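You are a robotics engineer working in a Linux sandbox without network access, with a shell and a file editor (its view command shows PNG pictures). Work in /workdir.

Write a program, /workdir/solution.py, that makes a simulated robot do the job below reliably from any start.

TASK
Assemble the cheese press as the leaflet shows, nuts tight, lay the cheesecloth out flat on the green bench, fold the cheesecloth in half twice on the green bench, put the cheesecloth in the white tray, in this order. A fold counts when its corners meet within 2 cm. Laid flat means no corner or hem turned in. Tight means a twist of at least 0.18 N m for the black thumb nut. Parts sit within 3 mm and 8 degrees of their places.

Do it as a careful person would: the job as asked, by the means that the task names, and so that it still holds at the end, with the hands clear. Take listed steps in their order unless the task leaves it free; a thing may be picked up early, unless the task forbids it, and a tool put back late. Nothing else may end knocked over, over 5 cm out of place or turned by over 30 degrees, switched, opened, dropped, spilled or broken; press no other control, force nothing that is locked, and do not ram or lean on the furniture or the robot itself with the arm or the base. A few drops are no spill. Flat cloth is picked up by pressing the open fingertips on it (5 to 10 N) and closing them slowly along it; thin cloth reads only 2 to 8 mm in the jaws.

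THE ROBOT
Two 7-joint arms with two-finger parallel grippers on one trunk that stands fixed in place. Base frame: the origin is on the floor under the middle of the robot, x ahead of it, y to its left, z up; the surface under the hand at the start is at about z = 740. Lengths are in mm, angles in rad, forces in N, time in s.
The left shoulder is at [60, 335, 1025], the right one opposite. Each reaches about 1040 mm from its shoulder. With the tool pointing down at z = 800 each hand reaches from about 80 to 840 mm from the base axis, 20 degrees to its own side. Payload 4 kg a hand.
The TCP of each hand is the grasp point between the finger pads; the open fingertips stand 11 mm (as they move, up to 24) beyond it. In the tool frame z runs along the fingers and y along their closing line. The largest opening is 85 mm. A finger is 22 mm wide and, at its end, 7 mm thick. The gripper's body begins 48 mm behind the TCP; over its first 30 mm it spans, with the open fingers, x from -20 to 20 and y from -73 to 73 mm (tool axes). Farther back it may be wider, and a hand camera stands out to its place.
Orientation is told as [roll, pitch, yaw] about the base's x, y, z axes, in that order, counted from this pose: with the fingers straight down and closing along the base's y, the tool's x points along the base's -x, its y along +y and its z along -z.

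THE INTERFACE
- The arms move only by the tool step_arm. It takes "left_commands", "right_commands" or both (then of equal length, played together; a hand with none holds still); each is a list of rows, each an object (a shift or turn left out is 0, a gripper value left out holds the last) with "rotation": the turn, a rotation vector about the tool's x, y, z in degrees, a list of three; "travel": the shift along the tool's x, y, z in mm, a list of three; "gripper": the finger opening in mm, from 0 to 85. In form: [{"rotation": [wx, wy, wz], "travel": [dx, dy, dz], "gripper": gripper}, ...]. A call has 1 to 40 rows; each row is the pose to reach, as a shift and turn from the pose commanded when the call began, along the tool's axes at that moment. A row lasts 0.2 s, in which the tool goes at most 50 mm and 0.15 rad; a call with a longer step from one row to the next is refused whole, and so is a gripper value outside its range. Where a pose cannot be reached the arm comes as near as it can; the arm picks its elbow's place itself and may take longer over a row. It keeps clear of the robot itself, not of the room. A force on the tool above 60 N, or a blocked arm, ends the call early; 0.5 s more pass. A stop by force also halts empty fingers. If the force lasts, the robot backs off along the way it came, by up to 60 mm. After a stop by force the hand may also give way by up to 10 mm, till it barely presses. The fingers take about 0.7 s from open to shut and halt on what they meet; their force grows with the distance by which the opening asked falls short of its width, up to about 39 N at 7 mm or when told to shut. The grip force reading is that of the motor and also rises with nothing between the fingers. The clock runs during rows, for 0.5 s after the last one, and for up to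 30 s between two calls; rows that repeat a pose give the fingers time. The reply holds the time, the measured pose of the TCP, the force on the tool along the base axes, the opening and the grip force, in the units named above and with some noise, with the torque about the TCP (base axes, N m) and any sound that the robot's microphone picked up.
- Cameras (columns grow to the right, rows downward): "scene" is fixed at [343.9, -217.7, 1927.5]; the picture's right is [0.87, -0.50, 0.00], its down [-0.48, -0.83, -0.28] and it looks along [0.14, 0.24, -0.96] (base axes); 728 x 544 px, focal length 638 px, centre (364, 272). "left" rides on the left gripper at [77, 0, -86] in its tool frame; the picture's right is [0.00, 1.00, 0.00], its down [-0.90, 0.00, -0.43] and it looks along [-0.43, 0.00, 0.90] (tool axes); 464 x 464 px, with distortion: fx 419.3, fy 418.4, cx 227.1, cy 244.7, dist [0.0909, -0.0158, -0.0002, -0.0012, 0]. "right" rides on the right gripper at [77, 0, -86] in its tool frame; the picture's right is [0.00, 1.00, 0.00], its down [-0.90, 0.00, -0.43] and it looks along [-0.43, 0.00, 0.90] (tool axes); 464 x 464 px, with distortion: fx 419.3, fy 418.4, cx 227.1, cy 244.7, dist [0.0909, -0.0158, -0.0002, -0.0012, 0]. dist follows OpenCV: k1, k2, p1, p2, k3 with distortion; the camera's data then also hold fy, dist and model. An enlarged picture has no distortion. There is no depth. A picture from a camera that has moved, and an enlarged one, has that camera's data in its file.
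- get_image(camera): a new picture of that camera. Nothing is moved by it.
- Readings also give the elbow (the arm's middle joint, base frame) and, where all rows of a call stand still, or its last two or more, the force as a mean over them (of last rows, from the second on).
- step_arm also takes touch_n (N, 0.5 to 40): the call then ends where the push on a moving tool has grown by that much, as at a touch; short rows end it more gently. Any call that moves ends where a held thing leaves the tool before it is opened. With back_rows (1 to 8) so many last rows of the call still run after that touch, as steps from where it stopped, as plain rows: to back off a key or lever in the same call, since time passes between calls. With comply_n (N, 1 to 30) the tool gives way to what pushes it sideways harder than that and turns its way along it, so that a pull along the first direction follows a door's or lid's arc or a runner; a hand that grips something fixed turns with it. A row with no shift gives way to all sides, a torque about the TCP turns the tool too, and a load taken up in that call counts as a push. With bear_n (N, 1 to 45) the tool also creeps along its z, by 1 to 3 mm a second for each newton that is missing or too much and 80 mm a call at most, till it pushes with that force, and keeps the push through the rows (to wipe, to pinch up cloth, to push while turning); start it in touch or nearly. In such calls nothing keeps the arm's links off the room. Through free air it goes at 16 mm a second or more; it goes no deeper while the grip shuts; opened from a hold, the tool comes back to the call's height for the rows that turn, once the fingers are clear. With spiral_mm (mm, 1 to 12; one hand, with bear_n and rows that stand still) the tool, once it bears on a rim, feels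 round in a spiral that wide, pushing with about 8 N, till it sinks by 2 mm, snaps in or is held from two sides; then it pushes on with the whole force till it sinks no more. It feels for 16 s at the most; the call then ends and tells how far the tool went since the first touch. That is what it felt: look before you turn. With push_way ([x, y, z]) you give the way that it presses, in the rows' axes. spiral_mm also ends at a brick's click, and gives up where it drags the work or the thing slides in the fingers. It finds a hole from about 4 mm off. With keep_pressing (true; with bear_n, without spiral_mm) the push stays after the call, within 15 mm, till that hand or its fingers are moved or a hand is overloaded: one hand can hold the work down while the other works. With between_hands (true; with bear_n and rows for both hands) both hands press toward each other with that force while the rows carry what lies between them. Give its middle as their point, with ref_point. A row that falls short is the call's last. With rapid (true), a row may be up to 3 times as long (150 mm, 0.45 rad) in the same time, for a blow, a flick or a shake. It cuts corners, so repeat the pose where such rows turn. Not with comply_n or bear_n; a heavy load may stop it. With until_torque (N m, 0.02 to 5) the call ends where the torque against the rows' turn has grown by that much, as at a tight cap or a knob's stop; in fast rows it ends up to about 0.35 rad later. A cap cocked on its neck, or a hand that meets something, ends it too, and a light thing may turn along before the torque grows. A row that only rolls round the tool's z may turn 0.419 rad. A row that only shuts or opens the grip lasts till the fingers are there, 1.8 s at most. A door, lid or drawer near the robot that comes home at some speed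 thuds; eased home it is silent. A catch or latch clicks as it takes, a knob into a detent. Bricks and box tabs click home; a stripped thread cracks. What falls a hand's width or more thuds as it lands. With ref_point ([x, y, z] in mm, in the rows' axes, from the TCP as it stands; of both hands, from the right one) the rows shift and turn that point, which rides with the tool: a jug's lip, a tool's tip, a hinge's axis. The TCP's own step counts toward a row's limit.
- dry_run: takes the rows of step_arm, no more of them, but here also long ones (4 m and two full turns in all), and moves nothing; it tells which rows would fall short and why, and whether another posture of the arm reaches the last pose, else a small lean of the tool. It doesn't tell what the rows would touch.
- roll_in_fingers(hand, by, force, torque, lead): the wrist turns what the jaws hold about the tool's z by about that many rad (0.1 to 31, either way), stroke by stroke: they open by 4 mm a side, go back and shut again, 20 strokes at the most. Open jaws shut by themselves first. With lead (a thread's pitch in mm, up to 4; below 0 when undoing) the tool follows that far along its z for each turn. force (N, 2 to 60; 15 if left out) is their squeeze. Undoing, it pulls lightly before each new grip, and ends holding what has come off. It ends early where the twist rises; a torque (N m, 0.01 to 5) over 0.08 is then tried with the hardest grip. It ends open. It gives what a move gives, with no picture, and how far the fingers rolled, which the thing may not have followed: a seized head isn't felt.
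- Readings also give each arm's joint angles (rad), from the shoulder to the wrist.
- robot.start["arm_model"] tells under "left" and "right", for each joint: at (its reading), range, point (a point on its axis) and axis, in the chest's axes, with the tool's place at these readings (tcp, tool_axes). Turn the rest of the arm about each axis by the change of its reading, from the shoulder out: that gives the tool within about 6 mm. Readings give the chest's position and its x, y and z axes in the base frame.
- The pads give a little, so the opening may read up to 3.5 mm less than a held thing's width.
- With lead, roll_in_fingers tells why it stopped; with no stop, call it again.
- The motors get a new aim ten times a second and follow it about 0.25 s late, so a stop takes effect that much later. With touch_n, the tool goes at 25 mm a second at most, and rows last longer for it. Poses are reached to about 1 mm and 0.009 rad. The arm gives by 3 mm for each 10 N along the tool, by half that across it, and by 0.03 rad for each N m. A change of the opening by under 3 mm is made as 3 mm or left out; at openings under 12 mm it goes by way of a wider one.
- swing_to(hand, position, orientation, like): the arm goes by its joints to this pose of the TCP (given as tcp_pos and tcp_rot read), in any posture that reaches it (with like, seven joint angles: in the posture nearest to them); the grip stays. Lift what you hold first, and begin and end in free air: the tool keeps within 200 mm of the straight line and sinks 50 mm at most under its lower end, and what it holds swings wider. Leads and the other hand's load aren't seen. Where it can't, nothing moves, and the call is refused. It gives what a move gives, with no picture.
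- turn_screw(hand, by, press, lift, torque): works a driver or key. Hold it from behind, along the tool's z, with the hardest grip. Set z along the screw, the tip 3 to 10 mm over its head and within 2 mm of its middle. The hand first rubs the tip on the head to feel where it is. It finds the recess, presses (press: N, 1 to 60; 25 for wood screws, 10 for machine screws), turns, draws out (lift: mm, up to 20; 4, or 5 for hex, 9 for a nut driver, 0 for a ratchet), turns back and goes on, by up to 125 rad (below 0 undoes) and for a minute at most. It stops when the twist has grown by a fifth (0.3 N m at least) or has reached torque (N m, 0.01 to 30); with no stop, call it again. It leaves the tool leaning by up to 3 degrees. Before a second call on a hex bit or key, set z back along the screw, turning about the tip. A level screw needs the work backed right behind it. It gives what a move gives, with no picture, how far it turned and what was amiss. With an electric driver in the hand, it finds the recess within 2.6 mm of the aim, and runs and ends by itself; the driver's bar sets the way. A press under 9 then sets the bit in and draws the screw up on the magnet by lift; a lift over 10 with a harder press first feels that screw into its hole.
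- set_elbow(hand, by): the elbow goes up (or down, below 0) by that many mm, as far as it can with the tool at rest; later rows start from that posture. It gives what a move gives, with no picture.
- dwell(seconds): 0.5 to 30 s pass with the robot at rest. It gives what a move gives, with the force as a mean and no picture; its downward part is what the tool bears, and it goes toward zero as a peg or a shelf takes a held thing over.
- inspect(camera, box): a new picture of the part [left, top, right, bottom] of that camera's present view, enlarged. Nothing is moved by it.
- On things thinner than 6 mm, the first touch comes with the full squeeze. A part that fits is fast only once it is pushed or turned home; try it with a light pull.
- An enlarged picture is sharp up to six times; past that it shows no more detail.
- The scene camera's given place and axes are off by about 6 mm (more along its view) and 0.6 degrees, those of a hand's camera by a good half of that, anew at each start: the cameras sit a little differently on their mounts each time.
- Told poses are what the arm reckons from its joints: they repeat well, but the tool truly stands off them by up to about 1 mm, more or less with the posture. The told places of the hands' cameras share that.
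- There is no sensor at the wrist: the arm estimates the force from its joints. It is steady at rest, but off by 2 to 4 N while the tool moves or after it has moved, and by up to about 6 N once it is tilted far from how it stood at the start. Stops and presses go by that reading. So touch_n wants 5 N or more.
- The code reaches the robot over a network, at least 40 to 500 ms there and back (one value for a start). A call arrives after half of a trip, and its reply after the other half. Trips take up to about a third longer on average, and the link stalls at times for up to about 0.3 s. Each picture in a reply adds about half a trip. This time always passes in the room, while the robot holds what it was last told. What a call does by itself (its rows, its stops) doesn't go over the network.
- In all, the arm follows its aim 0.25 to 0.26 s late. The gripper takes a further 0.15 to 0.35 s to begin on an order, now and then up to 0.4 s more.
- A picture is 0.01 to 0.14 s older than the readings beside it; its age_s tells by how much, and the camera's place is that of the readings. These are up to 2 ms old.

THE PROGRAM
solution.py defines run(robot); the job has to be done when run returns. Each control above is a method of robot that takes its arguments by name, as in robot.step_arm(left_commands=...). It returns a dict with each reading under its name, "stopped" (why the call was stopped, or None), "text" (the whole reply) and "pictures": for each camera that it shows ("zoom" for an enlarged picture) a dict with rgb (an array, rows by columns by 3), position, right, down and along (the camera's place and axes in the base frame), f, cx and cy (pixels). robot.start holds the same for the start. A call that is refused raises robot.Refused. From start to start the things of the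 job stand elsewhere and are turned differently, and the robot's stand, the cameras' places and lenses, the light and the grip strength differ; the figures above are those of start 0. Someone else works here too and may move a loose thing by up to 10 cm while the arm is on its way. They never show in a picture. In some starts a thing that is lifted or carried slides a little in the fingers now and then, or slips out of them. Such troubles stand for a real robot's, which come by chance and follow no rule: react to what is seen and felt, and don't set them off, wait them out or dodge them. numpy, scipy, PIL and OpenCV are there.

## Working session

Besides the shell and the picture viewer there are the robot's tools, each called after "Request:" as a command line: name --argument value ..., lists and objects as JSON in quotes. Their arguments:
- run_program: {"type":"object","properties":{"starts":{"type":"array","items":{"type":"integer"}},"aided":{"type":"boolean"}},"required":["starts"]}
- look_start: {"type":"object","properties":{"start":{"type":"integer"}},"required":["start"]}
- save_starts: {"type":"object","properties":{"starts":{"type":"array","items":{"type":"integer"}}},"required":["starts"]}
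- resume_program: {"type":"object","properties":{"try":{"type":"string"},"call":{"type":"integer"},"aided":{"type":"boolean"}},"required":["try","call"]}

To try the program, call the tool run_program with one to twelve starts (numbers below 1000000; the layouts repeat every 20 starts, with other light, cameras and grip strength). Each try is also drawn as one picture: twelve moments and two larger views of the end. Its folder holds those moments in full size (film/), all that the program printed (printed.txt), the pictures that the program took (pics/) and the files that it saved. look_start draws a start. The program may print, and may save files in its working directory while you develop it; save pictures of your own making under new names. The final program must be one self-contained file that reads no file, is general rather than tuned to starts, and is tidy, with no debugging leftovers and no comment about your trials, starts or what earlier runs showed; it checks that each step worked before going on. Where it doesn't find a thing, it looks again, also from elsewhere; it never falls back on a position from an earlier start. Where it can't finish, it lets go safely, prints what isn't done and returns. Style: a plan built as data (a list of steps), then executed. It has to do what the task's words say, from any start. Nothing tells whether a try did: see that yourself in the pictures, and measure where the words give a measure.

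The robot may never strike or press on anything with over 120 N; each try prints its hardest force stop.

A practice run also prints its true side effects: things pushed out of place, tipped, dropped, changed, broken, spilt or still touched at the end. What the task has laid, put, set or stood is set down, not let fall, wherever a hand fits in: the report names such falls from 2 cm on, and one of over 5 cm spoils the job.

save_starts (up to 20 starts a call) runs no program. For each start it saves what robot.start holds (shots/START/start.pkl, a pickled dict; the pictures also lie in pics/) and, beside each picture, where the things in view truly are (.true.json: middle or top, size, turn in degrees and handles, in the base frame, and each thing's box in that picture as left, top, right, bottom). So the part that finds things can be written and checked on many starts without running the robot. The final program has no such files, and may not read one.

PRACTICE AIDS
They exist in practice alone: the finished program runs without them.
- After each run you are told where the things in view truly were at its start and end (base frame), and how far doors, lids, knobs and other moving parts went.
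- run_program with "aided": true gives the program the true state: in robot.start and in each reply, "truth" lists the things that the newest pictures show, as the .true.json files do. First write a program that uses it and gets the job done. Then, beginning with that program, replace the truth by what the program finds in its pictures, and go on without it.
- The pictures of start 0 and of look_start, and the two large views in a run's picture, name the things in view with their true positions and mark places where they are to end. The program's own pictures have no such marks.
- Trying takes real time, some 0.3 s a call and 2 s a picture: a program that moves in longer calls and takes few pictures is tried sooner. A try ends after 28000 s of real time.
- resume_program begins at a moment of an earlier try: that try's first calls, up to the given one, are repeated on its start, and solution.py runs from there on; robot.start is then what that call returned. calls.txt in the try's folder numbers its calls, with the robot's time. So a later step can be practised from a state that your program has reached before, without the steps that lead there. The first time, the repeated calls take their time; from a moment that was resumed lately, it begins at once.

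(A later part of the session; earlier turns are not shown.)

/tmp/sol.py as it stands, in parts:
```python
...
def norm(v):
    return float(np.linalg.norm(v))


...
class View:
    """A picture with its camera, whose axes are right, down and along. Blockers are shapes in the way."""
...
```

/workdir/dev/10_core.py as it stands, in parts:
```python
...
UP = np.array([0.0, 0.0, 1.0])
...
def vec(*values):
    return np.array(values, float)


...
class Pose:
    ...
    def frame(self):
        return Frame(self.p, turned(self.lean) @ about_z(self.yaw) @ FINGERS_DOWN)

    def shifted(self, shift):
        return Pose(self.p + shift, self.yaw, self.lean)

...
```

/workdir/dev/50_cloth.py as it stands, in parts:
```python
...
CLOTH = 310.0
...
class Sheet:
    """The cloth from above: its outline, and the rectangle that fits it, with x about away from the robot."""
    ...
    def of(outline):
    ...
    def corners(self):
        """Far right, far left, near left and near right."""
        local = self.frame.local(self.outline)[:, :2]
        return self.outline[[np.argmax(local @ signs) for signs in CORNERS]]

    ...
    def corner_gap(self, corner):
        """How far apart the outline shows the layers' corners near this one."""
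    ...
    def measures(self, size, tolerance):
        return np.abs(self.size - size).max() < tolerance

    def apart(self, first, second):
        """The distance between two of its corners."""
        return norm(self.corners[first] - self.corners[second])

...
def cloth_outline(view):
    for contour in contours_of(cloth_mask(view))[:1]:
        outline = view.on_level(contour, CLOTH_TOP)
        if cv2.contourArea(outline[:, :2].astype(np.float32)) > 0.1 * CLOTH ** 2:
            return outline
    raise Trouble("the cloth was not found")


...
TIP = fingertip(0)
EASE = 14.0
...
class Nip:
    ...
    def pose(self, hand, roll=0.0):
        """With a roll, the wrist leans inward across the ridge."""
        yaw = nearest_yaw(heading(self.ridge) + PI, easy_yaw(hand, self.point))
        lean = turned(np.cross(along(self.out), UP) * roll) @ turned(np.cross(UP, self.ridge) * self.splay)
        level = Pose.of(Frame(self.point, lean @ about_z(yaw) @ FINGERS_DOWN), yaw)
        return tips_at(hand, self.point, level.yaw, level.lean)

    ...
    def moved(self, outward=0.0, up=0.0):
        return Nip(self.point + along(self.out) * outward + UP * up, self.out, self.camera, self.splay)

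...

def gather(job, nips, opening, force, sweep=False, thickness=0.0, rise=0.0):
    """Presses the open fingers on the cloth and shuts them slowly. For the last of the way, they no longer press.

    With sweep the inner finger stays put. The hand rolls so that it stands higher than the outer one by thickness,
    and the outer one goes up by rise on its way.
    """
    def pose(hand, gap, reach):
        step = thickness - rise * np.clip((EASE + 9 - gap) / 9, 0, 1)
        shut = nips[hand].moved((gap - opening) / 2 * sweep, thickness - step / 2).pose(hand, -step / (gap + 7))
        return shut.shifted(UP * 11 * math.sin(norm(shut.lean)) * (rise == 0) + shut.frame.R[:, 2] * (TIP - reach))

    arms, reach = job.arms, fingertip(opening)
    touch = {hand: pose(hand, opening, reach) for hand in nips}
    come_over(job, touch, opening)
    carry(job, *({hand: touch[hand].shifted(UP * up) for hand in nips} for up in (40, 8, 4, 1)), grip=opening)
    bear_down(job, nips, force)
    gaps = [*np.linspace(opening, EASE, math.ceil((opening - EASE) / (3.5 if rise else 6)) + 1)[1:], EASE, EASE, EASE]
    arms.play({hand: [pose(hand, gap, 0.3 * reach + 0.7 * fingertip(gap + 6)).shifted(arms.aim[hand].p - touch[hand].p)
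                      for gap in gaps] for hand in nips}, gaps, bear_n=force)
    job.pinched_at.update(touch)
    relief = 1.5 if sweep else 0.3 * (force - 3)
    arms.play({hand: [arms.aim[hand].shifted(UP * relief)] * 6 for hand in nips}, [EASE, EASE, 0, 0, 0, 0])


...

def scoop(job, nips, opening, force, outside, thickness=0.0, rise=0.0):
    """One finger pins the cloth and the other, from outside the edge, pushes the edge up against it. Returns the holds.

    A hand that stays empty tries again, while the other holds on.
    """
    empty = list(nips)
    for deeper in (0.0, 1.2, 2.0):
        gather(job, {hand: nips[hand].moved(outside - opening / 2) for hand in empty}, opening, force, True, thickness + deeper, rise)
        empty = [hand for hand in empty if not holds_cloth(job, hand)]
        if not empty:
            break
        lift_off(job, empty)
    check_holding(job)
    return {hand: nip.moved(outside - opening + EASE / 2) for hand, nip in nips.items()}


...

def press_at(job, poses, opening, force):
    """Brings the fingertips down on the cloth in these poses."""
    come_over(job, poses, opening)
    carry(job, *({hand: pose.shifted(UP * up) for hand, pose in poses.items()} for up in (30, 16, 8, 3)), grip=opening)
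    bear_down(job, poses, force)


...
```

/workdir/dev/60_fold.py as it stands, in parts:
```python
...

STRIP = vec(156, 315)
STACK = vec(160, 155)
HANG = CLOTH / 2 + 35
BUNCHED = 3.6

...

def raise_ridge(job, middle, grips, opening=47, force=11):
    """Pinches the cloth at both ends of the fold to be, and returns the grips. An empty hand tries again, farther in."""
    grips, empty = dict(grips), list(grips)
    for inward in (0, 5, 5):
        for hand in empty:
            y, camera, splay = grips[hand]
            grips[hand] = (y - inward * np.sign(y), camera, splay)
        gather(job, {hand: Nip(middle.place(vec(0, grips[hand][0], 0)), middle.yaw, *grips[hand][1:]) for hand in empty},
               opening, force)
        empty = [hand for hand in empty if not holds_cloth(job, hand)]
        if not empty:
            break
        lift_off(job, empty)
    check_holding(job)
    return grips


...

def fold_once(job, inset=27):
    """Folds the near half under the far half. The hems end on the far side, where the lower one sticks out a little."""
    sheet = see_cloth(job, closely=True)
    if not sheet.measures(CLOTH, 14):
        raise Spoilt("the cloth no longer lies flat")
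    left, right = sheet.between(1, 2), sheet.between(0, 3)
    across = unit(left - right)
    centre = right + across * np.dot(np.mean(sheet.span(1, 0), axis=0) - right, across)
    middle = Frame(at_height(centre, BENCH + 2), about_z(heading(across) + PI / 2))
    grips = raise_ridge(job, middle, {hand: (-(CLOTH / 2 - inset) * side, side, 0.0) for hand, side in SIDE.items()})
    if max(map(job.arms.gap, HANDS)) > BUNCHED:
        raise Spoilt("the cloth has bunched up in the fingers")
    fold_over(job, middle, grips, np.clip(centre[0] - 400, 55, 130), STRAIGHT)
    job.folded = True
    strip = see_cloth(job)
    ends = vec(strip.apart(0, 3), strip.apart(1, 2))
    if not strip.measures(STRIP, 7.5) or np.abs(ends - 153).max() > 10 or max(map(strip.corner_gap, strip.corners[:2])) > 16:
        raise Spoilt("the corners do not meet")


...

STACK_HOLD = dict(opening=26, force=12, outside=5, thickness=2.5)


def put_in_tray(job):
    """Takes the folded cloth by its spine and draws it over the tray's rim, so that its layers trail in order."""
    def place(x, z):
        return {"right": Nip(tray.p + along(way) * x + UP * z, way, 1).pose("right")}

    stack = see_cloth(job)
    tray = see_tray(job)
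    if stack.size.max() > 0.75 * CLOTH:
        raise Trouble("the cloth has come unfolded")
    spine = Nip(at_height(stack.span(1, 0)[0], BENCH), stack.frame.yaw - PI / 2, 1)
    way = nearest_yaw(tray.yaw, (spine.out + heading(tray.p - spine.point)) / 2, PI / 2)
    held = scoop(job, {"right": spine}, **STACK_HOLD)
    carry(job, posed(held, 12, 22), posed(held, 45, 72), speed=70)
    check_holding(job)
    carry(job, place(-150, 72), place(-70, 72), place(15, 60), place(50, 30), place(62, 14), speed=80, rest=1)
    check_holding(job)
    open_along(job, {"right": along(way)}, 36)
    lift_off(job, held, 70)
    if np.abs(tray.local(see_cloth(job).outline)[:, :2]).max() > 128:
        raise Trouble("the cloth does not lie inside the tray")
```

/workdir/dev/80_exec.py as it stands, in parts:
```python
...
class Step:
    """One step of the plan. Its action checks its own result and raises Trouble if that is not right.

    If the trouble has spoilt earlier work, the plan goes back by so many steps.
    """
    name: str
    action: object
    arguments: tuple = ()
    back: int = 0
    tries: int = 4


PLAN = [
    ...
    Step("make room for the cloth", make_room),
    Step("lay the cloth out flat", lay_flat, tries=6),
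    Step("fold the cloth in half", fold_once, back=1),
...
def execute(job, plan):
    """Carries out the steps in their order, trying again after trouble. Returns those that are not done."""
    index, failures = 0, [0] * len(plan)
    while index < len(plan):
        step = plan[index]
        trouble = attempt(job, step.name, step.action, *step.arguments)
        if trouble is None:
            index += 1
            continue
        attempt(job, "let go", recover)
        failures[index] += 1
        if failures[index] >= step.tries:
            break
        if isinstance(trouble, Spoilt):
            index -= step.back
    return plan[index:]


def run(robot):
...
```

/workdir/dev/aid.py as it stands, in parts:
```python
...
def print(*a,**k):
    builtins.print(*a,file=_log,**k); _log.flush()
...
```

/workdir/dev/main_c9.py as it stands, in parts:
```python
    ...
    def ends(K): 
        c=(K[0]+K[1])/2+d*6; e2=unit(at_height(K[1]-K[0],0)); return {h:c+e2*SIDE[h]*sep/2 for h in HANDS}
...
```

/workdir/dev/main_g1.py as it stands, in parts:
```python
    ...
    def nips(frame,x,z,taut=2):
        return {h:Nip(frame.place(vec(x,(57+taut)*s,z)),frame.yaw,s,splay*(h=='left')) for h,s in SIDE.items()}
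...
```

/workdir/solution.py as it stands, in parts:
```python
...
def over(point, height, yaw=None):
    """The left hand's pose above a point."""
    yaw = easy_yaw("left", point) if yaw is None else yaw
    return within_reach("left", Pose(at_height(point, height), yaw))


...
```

View /workdir/v/a.png

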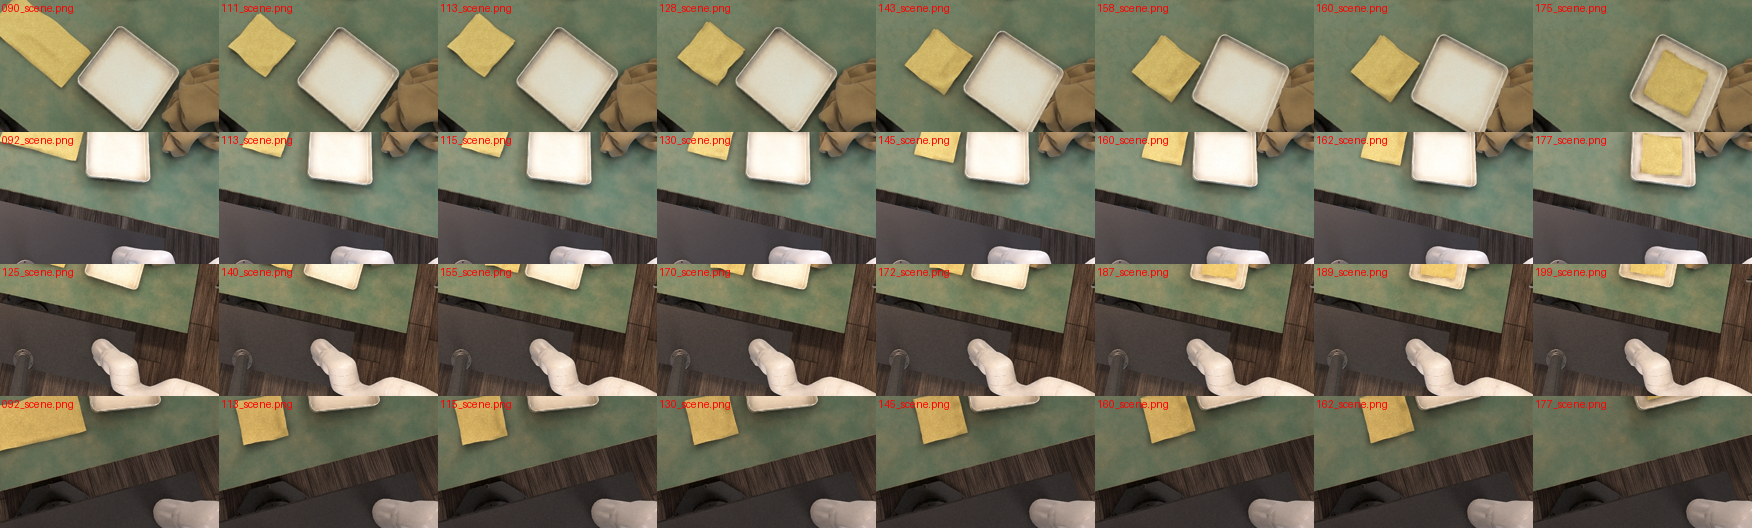

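```bash
cd /workdir && python3 - <<'E'
import sys,pickle,glob,re
import numpy as np
src=''.join(open(f).read() for f in sorted(glob.glob('/workdir/dev/[1-9][0-9]_*.py')))
exec(src)
out=[]
for f in sorted(glob.glob('/workdir/runs/07[0-6]_start*/s*_zF1.pkl')):
    pic,mount,K=pickle.load(open(f,'rb'))
    if pic is None: continue
    try: st=Sheet.of(cloth_outline(View(pic,mount)))
    except Exception as e: continue
    m=max(np.linalg.norm(K[0]-K[3]),np.linalg.norm(K[1]-K[2]))
    out.append((round(m),f.split('/')[3][:3]+'_'+f.split('/')[3][9:],st.size.round().astype(int).tolist(),round(st.apart(0,3)),round(st.apart(1,2)),max(round(st.corner_gap(c)) for c in st.corners[:2])))
for o in sorted(out): 
    if o[0]<70: print(*o)
E
for d in runs/075_* runs/074_*; do grep -A6 '^F0' $d/log.txt | grep -v bear | grep ' g \|^F1' | tr '\n' ' ' | cut -c1-200; echo; done; grep -n "time_s" dev/[1-9][0-9]_*.py
```

```text
2 076_19 [156, 317] 152 159 0
3 071_22 [156, 317] 154 155 0
3 075_20 [155, 316] 153 156 0
4 070_24 [158, 320] 155 159 0
4 071_26 [157, 317] 154 158 0
4 074_23 [156, 317] 152 155 0
4 075_11 [156, 314] 147 158 0
4 075_15 [155, 315] 151 156 0
4 075_16 [155, 317] 152 154 0
4 075_29 [155, 316] 150 157 0
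4 076_10 [156, 319] 148 160 0
5 071_18 [158, 318] 152 157 0
5 072_32 [155, 319] 151 159 0
5 074_19 [155, 315] 150 155 0
5 074_27 [153, 311] 146 154 0
5 076_14 [156, 315] 137 159 0
5 076_27 [156, 320] 151 158 0
6 071_25 [154, 317] 151 141 0
6 074_28 [155, 312] 150 154 0
6 075_17 [156, 315] 151 159 8
6 075_21 [155, 313] 148 155 8
6 076_11 [158, 321] 151 160 7
6 076_22 [157, 320] 151 156 0
7 073_25 [156, 320] 153 157 0
7 073_32 [156, 317] 152 158 8
7 074_21 [149, 314] 139 153 9
7 074_24 [155, 317] 147 155 0
7 076_17 [156, 319] 153 157 0
7 076_24 [157, 321] 150 155 8
8 071_73 [155, 316] 157 147 33
8 072_25 [156, 318] 150 151 7
8 076_23 [157, 321] 153 158 9
9 070_21 [157, 315] 149 158 0
9 071_32 [158, 317] 154 150 10
9 072_73 [157, 318] 150 152 8
9 075_29 [156, 316] 151 155 10
10 070_28 [156, 316] 157 157 0
10 070_48 [150, 308] 156 141 26
10 074_73 [156, 318] 151 156 10
11 076_15 [157, 322] 151 154 11
12 072_26 [156, 321] 150 157 13
12 074_18 [156, 319] 156 145 12
12 075_18 [155, 322] 152 150 12
13 074_22 [148, 308] 155 124 13
14 070_29 [158, 313] 156 158 0
15 071_19 [157, 314] 155 158 0
16 072_18 [155, 319] 149 143 16
16 075_16 [154, 315] 148 139 16
18 075_22 [150, 328] 151 127 0
22 075_10 [155, 318] 155 145 18
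25 072_19 [155, 318] 151 154 8
27 073_19 [155, 319] 152 148 25
29 076_29 [156, 325] 153 140 0
30 075_10 [155, 319] 157 150 25
34 070_49 [159, 328] 155 178 9
36 073_22 [162, 318] 149 170 0
36 074_26 [152, 317] 139 160 7
40 075_14 [157, 322] 148 172 37
41 076_20 [151, 317] 126 137 0
46 075_26 [155, 326] 157 136 47
49 073_73 [133, 197] 159 136 49
66 074_18 [152, 316] 150 166 21
69 073_18 [179, 321] 185 167 0
 g 2.5 2.1 F1 [155, 319] miss [-9, -9, 0] [26, -10, -10] gap [13, 25]  g 2.5 2.1  g 2.1 2.1 F1 [155, 318] miss [-6, -2, 0] [16, -12, -8] gap [0, 18] 

 g 1.9 1.9 F1 [156, 314] miss [3, 3, 0] [2, -1, 0] gap [0, 0] 

 g 2.0 2.3 F1 [157, 322] miss [-4, -17, 0] [37, -13, -11] gap [18, 37]  g 1.6 2.0  g 4.3 2.0 

 g 1.7 2.0 F1 [155, 315] miss [-1, 0, 1] [3, -3, 0] gap [0, 0] 

 g 2.3 3.1 F1 [154, 315] miss [-5, -8, 0] [6, -14, -4] gap [10, 16]  g 2.1 2.1  g 2.1 2.1 F1 [155, 317] miss [2, -3, 2] [3, -2, 0] gap [0, 0]  g 2.3 3.1 

 g 2.0 1.5 F1 [156, 315] miss [4, 4, 0] [1, -1, 1] gap [8, 0] 

 g 1.9 2.6 F1 [155, 322] miss [0, -4, 0] [6, -10, -4] gap [0, 12]  g 10.2 2.6 

 g 2.0 2.4 F1 [155, 316] miss [0, 3, 0] [1, -2, 0] gap [0, 0] 

 g 2.1 2.1 F1 [155, 313] miss [4, 5, -1] [-1, 3, 0] gap [8, 0] 

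 g 6.9 2.0  g 2.6 1.7  g 3.3 2.0 F1 [150, 328] miss [-1, -10, 0] [-8, -15, -6] gap [0, 0] 

 g 2.0 2.0 F1 [155, 326] miss [-36, -27, -6] [22, -27, -11] gap [47, 33] 

 g 1.6 2.3 F1 [155, 316] miss [1, 0, 1] [2, -3, 0] gap [0, 0]  g 2.0 2.0 F1 [156, 316] miss [8, 4, -1] [1, -6, 1] gap [10, 0] 

 g 3.8 1.9  g 1.9 1.9 F1 [152, 316] miss [-7, -20, 0] [62, -21, -9] gap [21, 0]  g 1.9 1.9  g 1.9 1.9  g 1.9 1.9 F1 [156, 319] miss [4, -10, 0] [8, -9, -2] gap [0, 12]  g 4.8 3.2  g 1.9 3.2 

 g 5.3 2.5  g 2.0 2.0 F1 [155, 315] miss [5, -2, 1] [-1, -3, 0] gap [0, 0]  g 3.9 5.3  g 3.6 2.5 


 g 2.1 2.5  g 2.1 2.5 F1 [149, 314] miss [-7, -1, 0] [1, -6, -1] gap [9, 0]  g 2.5 2.9  g 2.5 2.9 


 g 2.0 2.0  g 2.0 2.0 F1 [148, 308] miss [-6, 1, 1] [7, -9, -4] gap [0, 13]  g 2.3 2.6 

 g 2.0 2.0  g 2.0 2.0 F1 [156, 317] miss [-2, -2, 1] [4, -2, 0] gap [0, 0] 

 g 2.0 2.0  g 2.0 2.0 F1 [155, 317] miss [1, -3, 0] [3, -6, -2] gap [0, 0]  g 11.6 4.1  g 11.2 3.6 

 g 2.0 2.0  g 2.0 2.0 F1 [152, 317] miss [31, -17, 0] [4, -4, 0] gap [0, 7]  g 4.0 4.3  g 4.0 2.0 

 g 1.9 1.9  g 1.9 1.9 F1 [153, 311] miss [2, 5, 1] [0, -2, 0] gap [0, 0]  g 5.7 1.9  g 2.4 1.9 

 g 2.1 1.6  g 2.1 1.6 

 g 2.0 2.0  g 2.0 2.0 F1 [156, 318] miss [0, -2, 1] [8, -5, -2] gap [0, 10]  g 6.8 4.5  g 2.8 2.5 
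```

```bash
cd /workdir && cp dev/50_cloth.py dev/old076_50_cloth.txt && cp dev/60_fold.py dev/old076_60_fold.txt && python3 - <<'E'
import re
def sub(path,a,b):
    s=open(path).read(); assert s.count(a)==1,(path,a,s.count(a)); open(path,'w').write(s.replace(a,b))
c='dev/50_cloth.py'
sub(c,'def gather(job, nips, opening, force, sweep=False, thickness=0.0, rise=0.0):','def gather(job, nips, opening, force, sweep=False, thickness=0.0):')
sub(c,'''    With sweep the inner finger stays put. The hand rolls so that it stands higher than the outer one by thickness,
    and the outer one goes up by rise on its way.
''','''    With sweep the inner finger stays put. The hand rolls so that it stands higher than the outer one by thickness.
''')
sub(c,'''        step = thickness - rise * np.clip((EASE + 9 - gap) / 9, 0, 1)
        shut = nips[hand].moved((gap - opening) / 2 * sweep, thickness - step / 2).pose(hand, -step / (gap + 7))
        return shut.shifted(UP * 11 * math.sin(norm(shut.lean)) * (rise == 0) + shut.frame.R[:, 2] * (TIP - reach))
''','''        shut = nips[hand].moved((gap - opening) / 2 * sweep, thickness / 2).pose(hand, -thickness / (gap + 7))
        return shut.shifted(UP * 11 * math.sin(norm(shut.lean)) + shut.frame.R[:, 2] * (TIP - reach))
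''')
sub(c,'math.ceil((opening - EASE) / (3.5 if rise else 6))','math.ceil((opening - EASE) / 6)')
sub(c,'outside, thickness=0.0, rise=0.0):','outside, thickness=0.0):')
sub(c,'thickness + deeper, rise)','thickness + deeper)')
f='dev/60_fold.py'
sub(f,'STRIP = vec(156, 315)','STRIP = vec(156, 316)')
sub(f,'BUNCHED = 3.6','BUNCHED = 5.0')
sub(f,'def raise_ridge(job, middle, grips, opening=47, force=11):','def raise_ridge(job, middle, grips):')
sub(f,'''               opening, force)
        empty''','''               opening=47, force=11)
        empty''')
sub(f,'def fold_once(job, inset=27):','def fold_once(job):')
sub(f,'(CLOTH / 2 - inset) * side, side, 0.0)','(CLOTH / 2 - 17) * side, side, 0.0)')
sub(f,'''    if not strip.measures(STRIP, 7.5) or np.abs(ends - 153).max() > 10 or max(map(strip.corner_gap, strip.corners[:2])) > 16:
''','''    square = strip.measures(STRIP, 8) and ends.mean() > 143 and ends.max() < 165
    if not square or max(map(strip.corner_gap, strip.corners[:2])) > 17:
''')
sub(f,'''STACK_HOLD = dict(opening=26, force=12, outside=5, thickness=2.5)


''','')
sub(f,'**STACK_HOLD)','opening=27, force=12, outside=6, thickness=5)')
e='dev/80_exec.py'
sub(e,'''    If the trouble has spoilt earlier work, the plan goes back by so many steps.
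''','''    If the trouble has spoilt earlier work, the plan goes back by so many steps. Past the time until, in seconds from
    the start, the step is not done over.
''')
sub(e,'''    tries: int = 4
''','''    tries: int = 4
    until: float = math.inf
''')
sub(e,'lay_flat, tries=6),','lay_flat, tries=5, until=1100),')
sub(e,'''        if failures[index] >= step.tries:
            break
        if isinstance(trouble, Spoilt):
            index -= step.back
''','''        if failures[index] >= step.tries:
            break
        if isinstance(trouble, Spoilt):
            index -= step.back
        if job.arms.reading["time_s"] > plan[index].until:
            break
''')
E
dev/build.sh && python3 dev/mock.py 24 2>&1 | tail -8; cat dev/10_core.py dev/35_job.py; python3 -m pyflakes solution.py 2>&1 | head
```

```text
stand the hoop on the base: the hoop has shifted in the fingers
stand the hoop on the base: the hoop has shifted in the fingers
stand the hoop on the base: the hoop has shifted in the fingers
stand the hoop on the base: the hoop has shifted in the fingers
Not done: stand the hoop on the base; put the follower in the hoop; put the bar on the rods; start the first nut; start the second nut; tighten the nuts; make room for the cloth; lay the cloth out flat; fold the cloth in half; fold the cloth in half again; put the cloth in the tray; put the tray back in its place
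24 calls 82 
"""Assemble the cheese press, then spread, fold and put away the cheesecloth.

Lengths are in mm and angles in rad, in the robot's base frame unless a name says otherwise.
"""
import math
from dataclasses import dataclass, field

import cv2
import numpy as np
from scipy import ndimage
from scipy.optimize import least_squares
from scipy.spatial.transform import Rotation

PI = math.pi
HANDS = ("left", "right")
SIDE = {"left": 1.0, "right": -1.0}
UP = np.array([0.0, 0.0, 1.0])
FINGERS_DOWN = np.diag([-1.0, 1.0, -1.0])
BENCH = 740.0
TRAVEL_Z = 975.0


class Trouble(Exception):
    """A step did not work out; it may be tried again."""


class Spoilt(Trouble):
    """The work of earlier steps is lost too."""


# ---------------------------------------------------------------- geometry

def vec(*values):
    return np.array(values, float)


def norm(v):
    return float(np.linalg.norm(v))


def unit(v):
    return np.asarray(v, float) / max(norm(v), 1e-9)


def at_height(point, z):
    return vec(point[0], point[1], z)


def heading(v):
    return math.atan2(v[1], v[0])


def along(angle):
    return vec(math.cos(angle), math.sin(angle), 0.0)


def wrap(angle, period=2 * PI):
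    return (angle + period / 2) % period - period / 2


def turned(rotvec):
    return Rotation.from_rotvec(rotvec).as_matrix()


def about_z(angle):
    return turned(UP * angle)


def rotvec_of(matrix):
    return Rotation.from_matrix(matrix).as_rotvec()


def swing(a, b):
    """The smallest rotation, as a vector, that takes direction a to direction b."""
    axis = np.cross(a, b)
    return unit(axis) * math.atan2(norm(axis), float(np.dot(a, b)))


@dataclass
class Frame:
    """A rigid placement: origin p, and the axes as the columns of R."""
    p: np.ndarray
    R: np.ndarray = field(default_factory=lambda: np.eye(3))

    def __matmul__(self, other):
        return Frame(self.p + self.R @ other.p, self.R @ other.R)

    def inverse(self):
        return Frame(-self.R.T @ self.p, self.R.T)

    def place(self, points):
        return np.asarray(points, float) @ self.R.T + self.p

    def local(self, points):
        return (np.asarray(points, float) - self.p) @ self.R

    def nudged(self, step):
        return Frame(self.p + step[:3], turned(step[3:6]) @ self.R)

    @property
    def yaw(self):
        return heading(self.R[:, 0])

    @property
    def tilt(self):
        return math.acos(min(1.0, abs(self.R[2, 2])))


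@dataclass
class Pose:
    """A tool pose. Its yaw is not wrapped: 0 and 2 pi are the two ends of the wrist's travel."""
    p: np.ndarray
    yaw: float = PI
    lean: np.ndarray = field(default_factory=lambda: np.zeros(3))

    @staticmethod
    def of(frame, near_yaw):
        lean = swing(-UP, frame.R[:, 2])
        yaw = heading((turned(-lean) @ frame.R @ FINGERS_DOWN)[:, 0])
        return Pose(frame.p.copy(), near_yaw + wrap(yaw - near_yaw), lean)

    @property
    def frame(self):
        return Frame(self.p, turned(self.lean) @ about_z(self.yaw) @ FINGERS_DOWN)

    def shifted(self, shift):
        return Pose(self.p + shift, self.yaw, self.lean)

    def at(self, z):
        return Pose(at_height(self.p, z), self.yaw, self.lean)

    def toward(self, other, share):
        return Pose(self.p + (other.p - self.p) * share, self.yaw + (other.yaw - self.yaw) * share,
                    self.lean + (other.lean - self.lean) * share)


def shoulder(hand):
    return vec(60.0, 335.0 * SIDE[hand], 1025.0)


def easy_yaw(hand, point):
    """The yaw at which the wrist is in the middle of its travel over this point."""
    return PI + heading(point - shoulder(hand))


def nearest_yaw(yaw, wanted, period=2 * PI):
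    return wanted + wrap(yaw - wanted, period)


def stretch(hand, pose):
    """How far the wrist is from the shoulder in this pose."""
    return norm(pose.p - 310 * pose.frame.R[:, 2] - shoulder(hand))


def within_reach(hand, pose):
    """The pose, leaning toward the shoulder or away from it as far as the arm needs."""
    inward = np.cross(UP, unit(at_height(shoulder(hand) - pose.p, 0)))
    way = inward if stretch(hand, pose) > 500 else -inward
    for angle in np.arange(0, 1.2, 0.02):
        leaning = Pose(pose.p, pose.yaw, pose.lean + way * angle)
        if 248 < stretch(hand, leaning) < 724:
            break
    return leaning


# ---------------------------------------------------------------- the arms

class Arms:
    """Moves the two arms in base-frame poses and keeps their latest readings."""

    def __init__(self, robot):
        self.robot = robot
        self.reading = robot.start
        self.aim = {}
        for hand in HANDS:
            self.resync(hand)

    def call(self, name, **arguments):
        try:
            reply = getattr(self.robot, name)(**arguments)
        except self.robot.Refused as refusal:
            raise Trouble(f"{name} was refused: {refusal}") from refusal
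        if "left_tcp_pos" in reply:
            self.reading = reply
        return reply

    def tool(self, hand):
        turn = Rotation.from_euler("xyz", self.reading[hand + "_tcp_rot"]).as_matrix()
        return Frame(vec(*self.reading[hand + "_tcp_pos"]), turn @ FINGERS_DOWN)

    def joints(self, hand):
        return vec(*self.reading[hand + "_joint angles"])

    def gap(self, hand):
        return float(self.reading[hand + "_finger_gap"])

    def force(self, hand):
        return vec(*self.reading.get(hand + "_mean force", self.reading[hand + "_ft_force"]))

    def resync(self, hand):
        """Takes the measured pose as the aim. The last joint tells how far the wrist is wound."""
        tool = self.tool(hand)
        self.aim[hand] = Pose.of(tool, easy_yaw(hand, tool.p) - SIDE[hand] * self.joints(hand)[6])

    def rows(self, hand, poses, grips=None):
        start = self.aim[hand].frame.inverse()
        rows = []
        for i, pose in enumerate(poses):
            step = start @ pose.frame
            rows.append({"travel": step.p.tolist(), "rotation": np.degrees(rotvec_of(step.R)).tolist()})
            if grips is not None and grips[i] is not None:
                rows[-1]["gripper"] = float(grips[i])
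        return rows

    def play(self, paths, grips=None, **options):
        """Runs one pose a row for each hand in paths. Returns why it was stopped, or None."""
        for first in range(0, len(next(iter(paths.values()))), 40):
            part = slice(first, first + 40)
            commands = {hand + "_commands": self.rows(hand, path[part], grips and grips[part])
                        for hand, path in paths.items()}
            reply = self.call("step_arm", **commands, **options)
            stopped = reply["stopped"] or ("out of reach" if "out of reach" in reply["text"] else None)
            for hand, path in paths.items():
                self.aim[hand] = path[part][-1]
                if stopped or "bear_n" in options:
                    self.resync(hand)
            if stopped:
                return stopped
        return None

    def trace(self, routes, speed):
        """Cuts routes (equally many way poses for each hand) into rows."""
        paths = {hand: [] for hand in routes}
        here = {hand: self.aim[hand] for hand in routes}
        for goals in zip(*routes.values()):
            count = 1
            for hand, goal in zip(routes, goals):
                turn = abs(goal.yaw - here[hand].yaw) + norm(goal.lean - here[hand].lean)
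                count = max(count, math.ceil(norm(goal.p - here[hand].p) / (0.2 * speed)), math.ceil(turn / 0.14))
            for hand, goal in zip(routes, goals):
                paths[hand] += [here[hand].toward(goal, (i + 1) / count) for i in range(count)]
                here[hand] = goal
        return paths

    def move_both(self, routes, speed=230.0, grip=None, rest=0, **options):
        paths = self.trace(routes, speed)
        paths = {hand: path + path[-1:] * rest for hand, path in paths.items()}
        count = len(next(iter(paths.values())))
        return self.play(paths, None if grip is None else [grip] * count, **options)

    def move(self, hand, *route, **options):
        return self.move_both({hand: route}, **options)

    def grip(self, hand, opening):
        return self.play({hand: [self.aim[hand]] * 2}, [opening] * 2)

    def settle(self, hand, pose):
        """Goes to the pose and takes out what the readings show of the remaining error."""
        self.move(hand, pose, speed=100)
        for _ in range(3):
            tool, aim = Pose.of(self.tool(hand), pose.yaw), self.aim[hand]
            if norm((tool.p - pose.p)[:2]) < 0.3 and abs(tool.yaw - pose.yaw) < 0.003:
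                return
            self.move(hand, Pose(aim.p + pose.p - tool.p, aim.yaw + pose.yaw - tool.yaw, aim.lean))

    def lower(self, hand, z, touch=7.0, speed=25.0):
        """Feels its way straight down to z. Returns how far above z it ended."""
        self.move(hand, self.aim[hand].at(z), speed=speed, touch_n=touch)
        return self.tool(hand).p[2] - z

    def press_down(self, paths, force, grips=None, **options):
        """Runs the paths while the hands push down with this force."""
        frame = self.aim[next(iter(paths))].frame
        return self.play(paths, grips, bear_n=force, push_way=(frame.R.T @ -UP).tolist(), **options)

    def crossing(self, hand, pose, height):
        """A route to the pose that goes up to this height, across and down."""
        here = self.aim[hand]
        top = [here.at(max(here.p[2], height)), pose.at(max(pose.p[2], height))]
        return [within_reach(hand, way) for way in top] + [pose]

    def travel(self, hand, pose, height=TRAVEL_Z, **options):
        stopped = self.move(hand, *self.crossing(hand, pose, height), **options)
        if stopped and norm(self.tool(hand).p - pose.p) > 8:
            raise Trouble(f"the {hand} hand did not get through: {stopped}")

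    def swing(self, hand, pose):
        """Goes to the pose by the joints, through free air, and ends with the elbow a little outward."""
        bearing = SIDE[hand] * heading(pose.p - shoulder(hand))
        twist = SIDE[hand] * (pose.yaw - easy_yaw(hand, pose.p))
        turn = Rotation.from_matrix(pose.frame.R @ FINGERS_DOWN).as_euler("xyz")
        self.call("swing_to", hand=hand, position=pose.p.tolist(), orientation=turn.tolist(),
                  like=[-bearing - 0.5, 0.6, -0.7, 1.4, 0.35, 1.3, -twist - 0.3])
        self.resync(hand)

    def rise(self, height, hands=HANDS):
        low = [hand for hand in hands if self.aim[hand].p[2] < height - 5]
        if low:
            self.move_both({hand: [within_reach(hand, self.aim[hand].at(height))] for hand in low})

    def park(self, hands=HANDS):
        """Takes the arms out of the scene camera's way."""
        spots = {hand: Pose(vec(400, 620 * SIDE[hand], 1020), PI + 0.7 * SIDE[hand]) for hand in hands}
        away = [hand for hand in hands if norm(self.aim[hand].p - spots[hand].p) > 8]
        self.rise(TRAVEL_Z, away)
        for hand in sorted(away, key=lambda hand: self.aim[hand].p[0]):
            try:
                self.swing(hand, spots[hand])
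            except Trouble:
                self.move(hand, within_reach(hand, self.aim[hand].shifted(vec(0, 200 * SIDE[hand], 0))))
                self.swing(hand, spots[hand])


# ---------------------------------------------------------------- what the robot knows

GRID = 5.0
GROUND = np.stack(np.meshgrid(np.arange(200, 900, GRID), np.arange(-400, 600, GRID), BENCH, indexing="ij"), -1)[:, :, 0]


class Job:
    """The arms, the cameras and what has been found so far."""

    def __init__(self, robot):
        self.arms = Arms(robot)
        self.scene = View(self.arms.call("get_image", camera="scene")["pictures"]["scene"])
        self.mounts = {camera: np.zeros(6) for camera in ("scene", *HANDS)}
        self.landmarks = []
        self.overview = None
        self.base = None
        self.fitted = []
        self.loose_nuts = []
        self.carried = None
        self.wound = {-ROD_X: 0.0, ROD_X: 0.0}
        self.tray_aside = np.zeros(3)
        self.pinched_at = {}
        self.folded = False

    def look(self, hand):
        picture = self.arms.call("get_image", camera=hand)["pictures"][hand]
        return View(picture, self.mounts[hand], [(fingers(self.arms.gap(hand)), self.arms.tool(hand))])

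    def zoom(self, centre, half_x, half_y):
        """An enlarged scene picture of this part of the bench."""
        corners = [at_height(centre, BENCH + 20) + vec(a * half_x, b * half_y, 0) for a in (-1, 1) for b in (-1, 1)]
        pixels = self.scene.pixels(np.array(corners))
        box = np.clip([*pixels.min(0), *pixels.max(0)], 0, [*self.scene.size] * 2)
        reply = self.arms.call("inspect", camera="scene", box=[int(value) for value in box])
        return View(reply["pictures"]["zoom"], self.mounts["scene"])

    def survey(self):
        """Parks the arms and takes a picture of the whole bench."""
        self.arms.park()
        self.overview = View(self.arms.call("get_image", camera="scene")["pictures"]["scene"], self.mounts["scene"])
        return self.overview

    def add_landmark(self, seen, true):
        """Corrects the scene camera by a point that it showed at seen and a hand's camera at true."""
        self.scene.remount(self.mounts["scene"])
        self.landmarks.append((self.scene.pixels(seen), true))
        pixels, points = (np.array(part) for part in zip(*self.landmarks))

        def misses(mount):
            self.scene.remount(mount)
            return np.r_[np.arcsinh((self.scene.pixels(points) - pixels).ravel() / 0.7), mount / (2 * MOUNT_DOUBT)]

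        self.mounts["scene"] = least_squares(misses, np.zeros(6), x_scale=MOUNT_DOUBT).x
        self.scene.remount(self.mounts["scene"])

    def room(self, also_free=None):
        """For each place of GROUND, how far it is from all but bare bench; below zero where it is covered."""
        pixels = self.overview.pixels(GROUND)
        tints = sample(self.overview.bench_tints(2.0), pixels)
        bare = (tints[..., 0] < 0.17) & (np.abs(tints[..., 1] + 0.02) < 0.1)
        if also_free is not None:
            bare |= sample(also_free, pixels) > 0
        bare = np.pad(cleaned(bare & self.overview.shows(pixels)), 1)
        return GRID * (ndimage.distance_transform_edt(bare) - ndimage.distance_transform_edt(1 - bare))[1:-1, 1:-1]

    def free_spot(self, footprint):
        """A level frame on bare bench in the left hand's easy reach, with room for these (x, radius) discs."""
        room = self.room()
        distance = np.linalg.norm((GROUND - shoulder("left"))[..., :2], axis=-1)
        awkward = 0.5 * np.maximum(np.abs(distance - 470) - 170, 0) + 0.01 * distance
        for rod in rods_of(self.base):
            awkward += np.maximum(125 - np.linalg.norm(GROUND - rod, axis=-1), 0)
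        choices = []
        for yaw in np.arange(12) * PI / 12:
            spare = np.min([ndimage.shift(room, -along(yaw)[:2] * x / GRID, order=0) - radius for x, radius in footprint], axis=0)
            rating = np.minimum(spare, 20) - awkward
            choices.append((rating.max(), GROUND.reshape(-1, 3)[rating.argmax()], yaw))
        _, place, yaw = max(choices, key=lambda choice: choice[0])
        return Frame(place, about_z(yaw))
python3.13: No module named pyflakes
```

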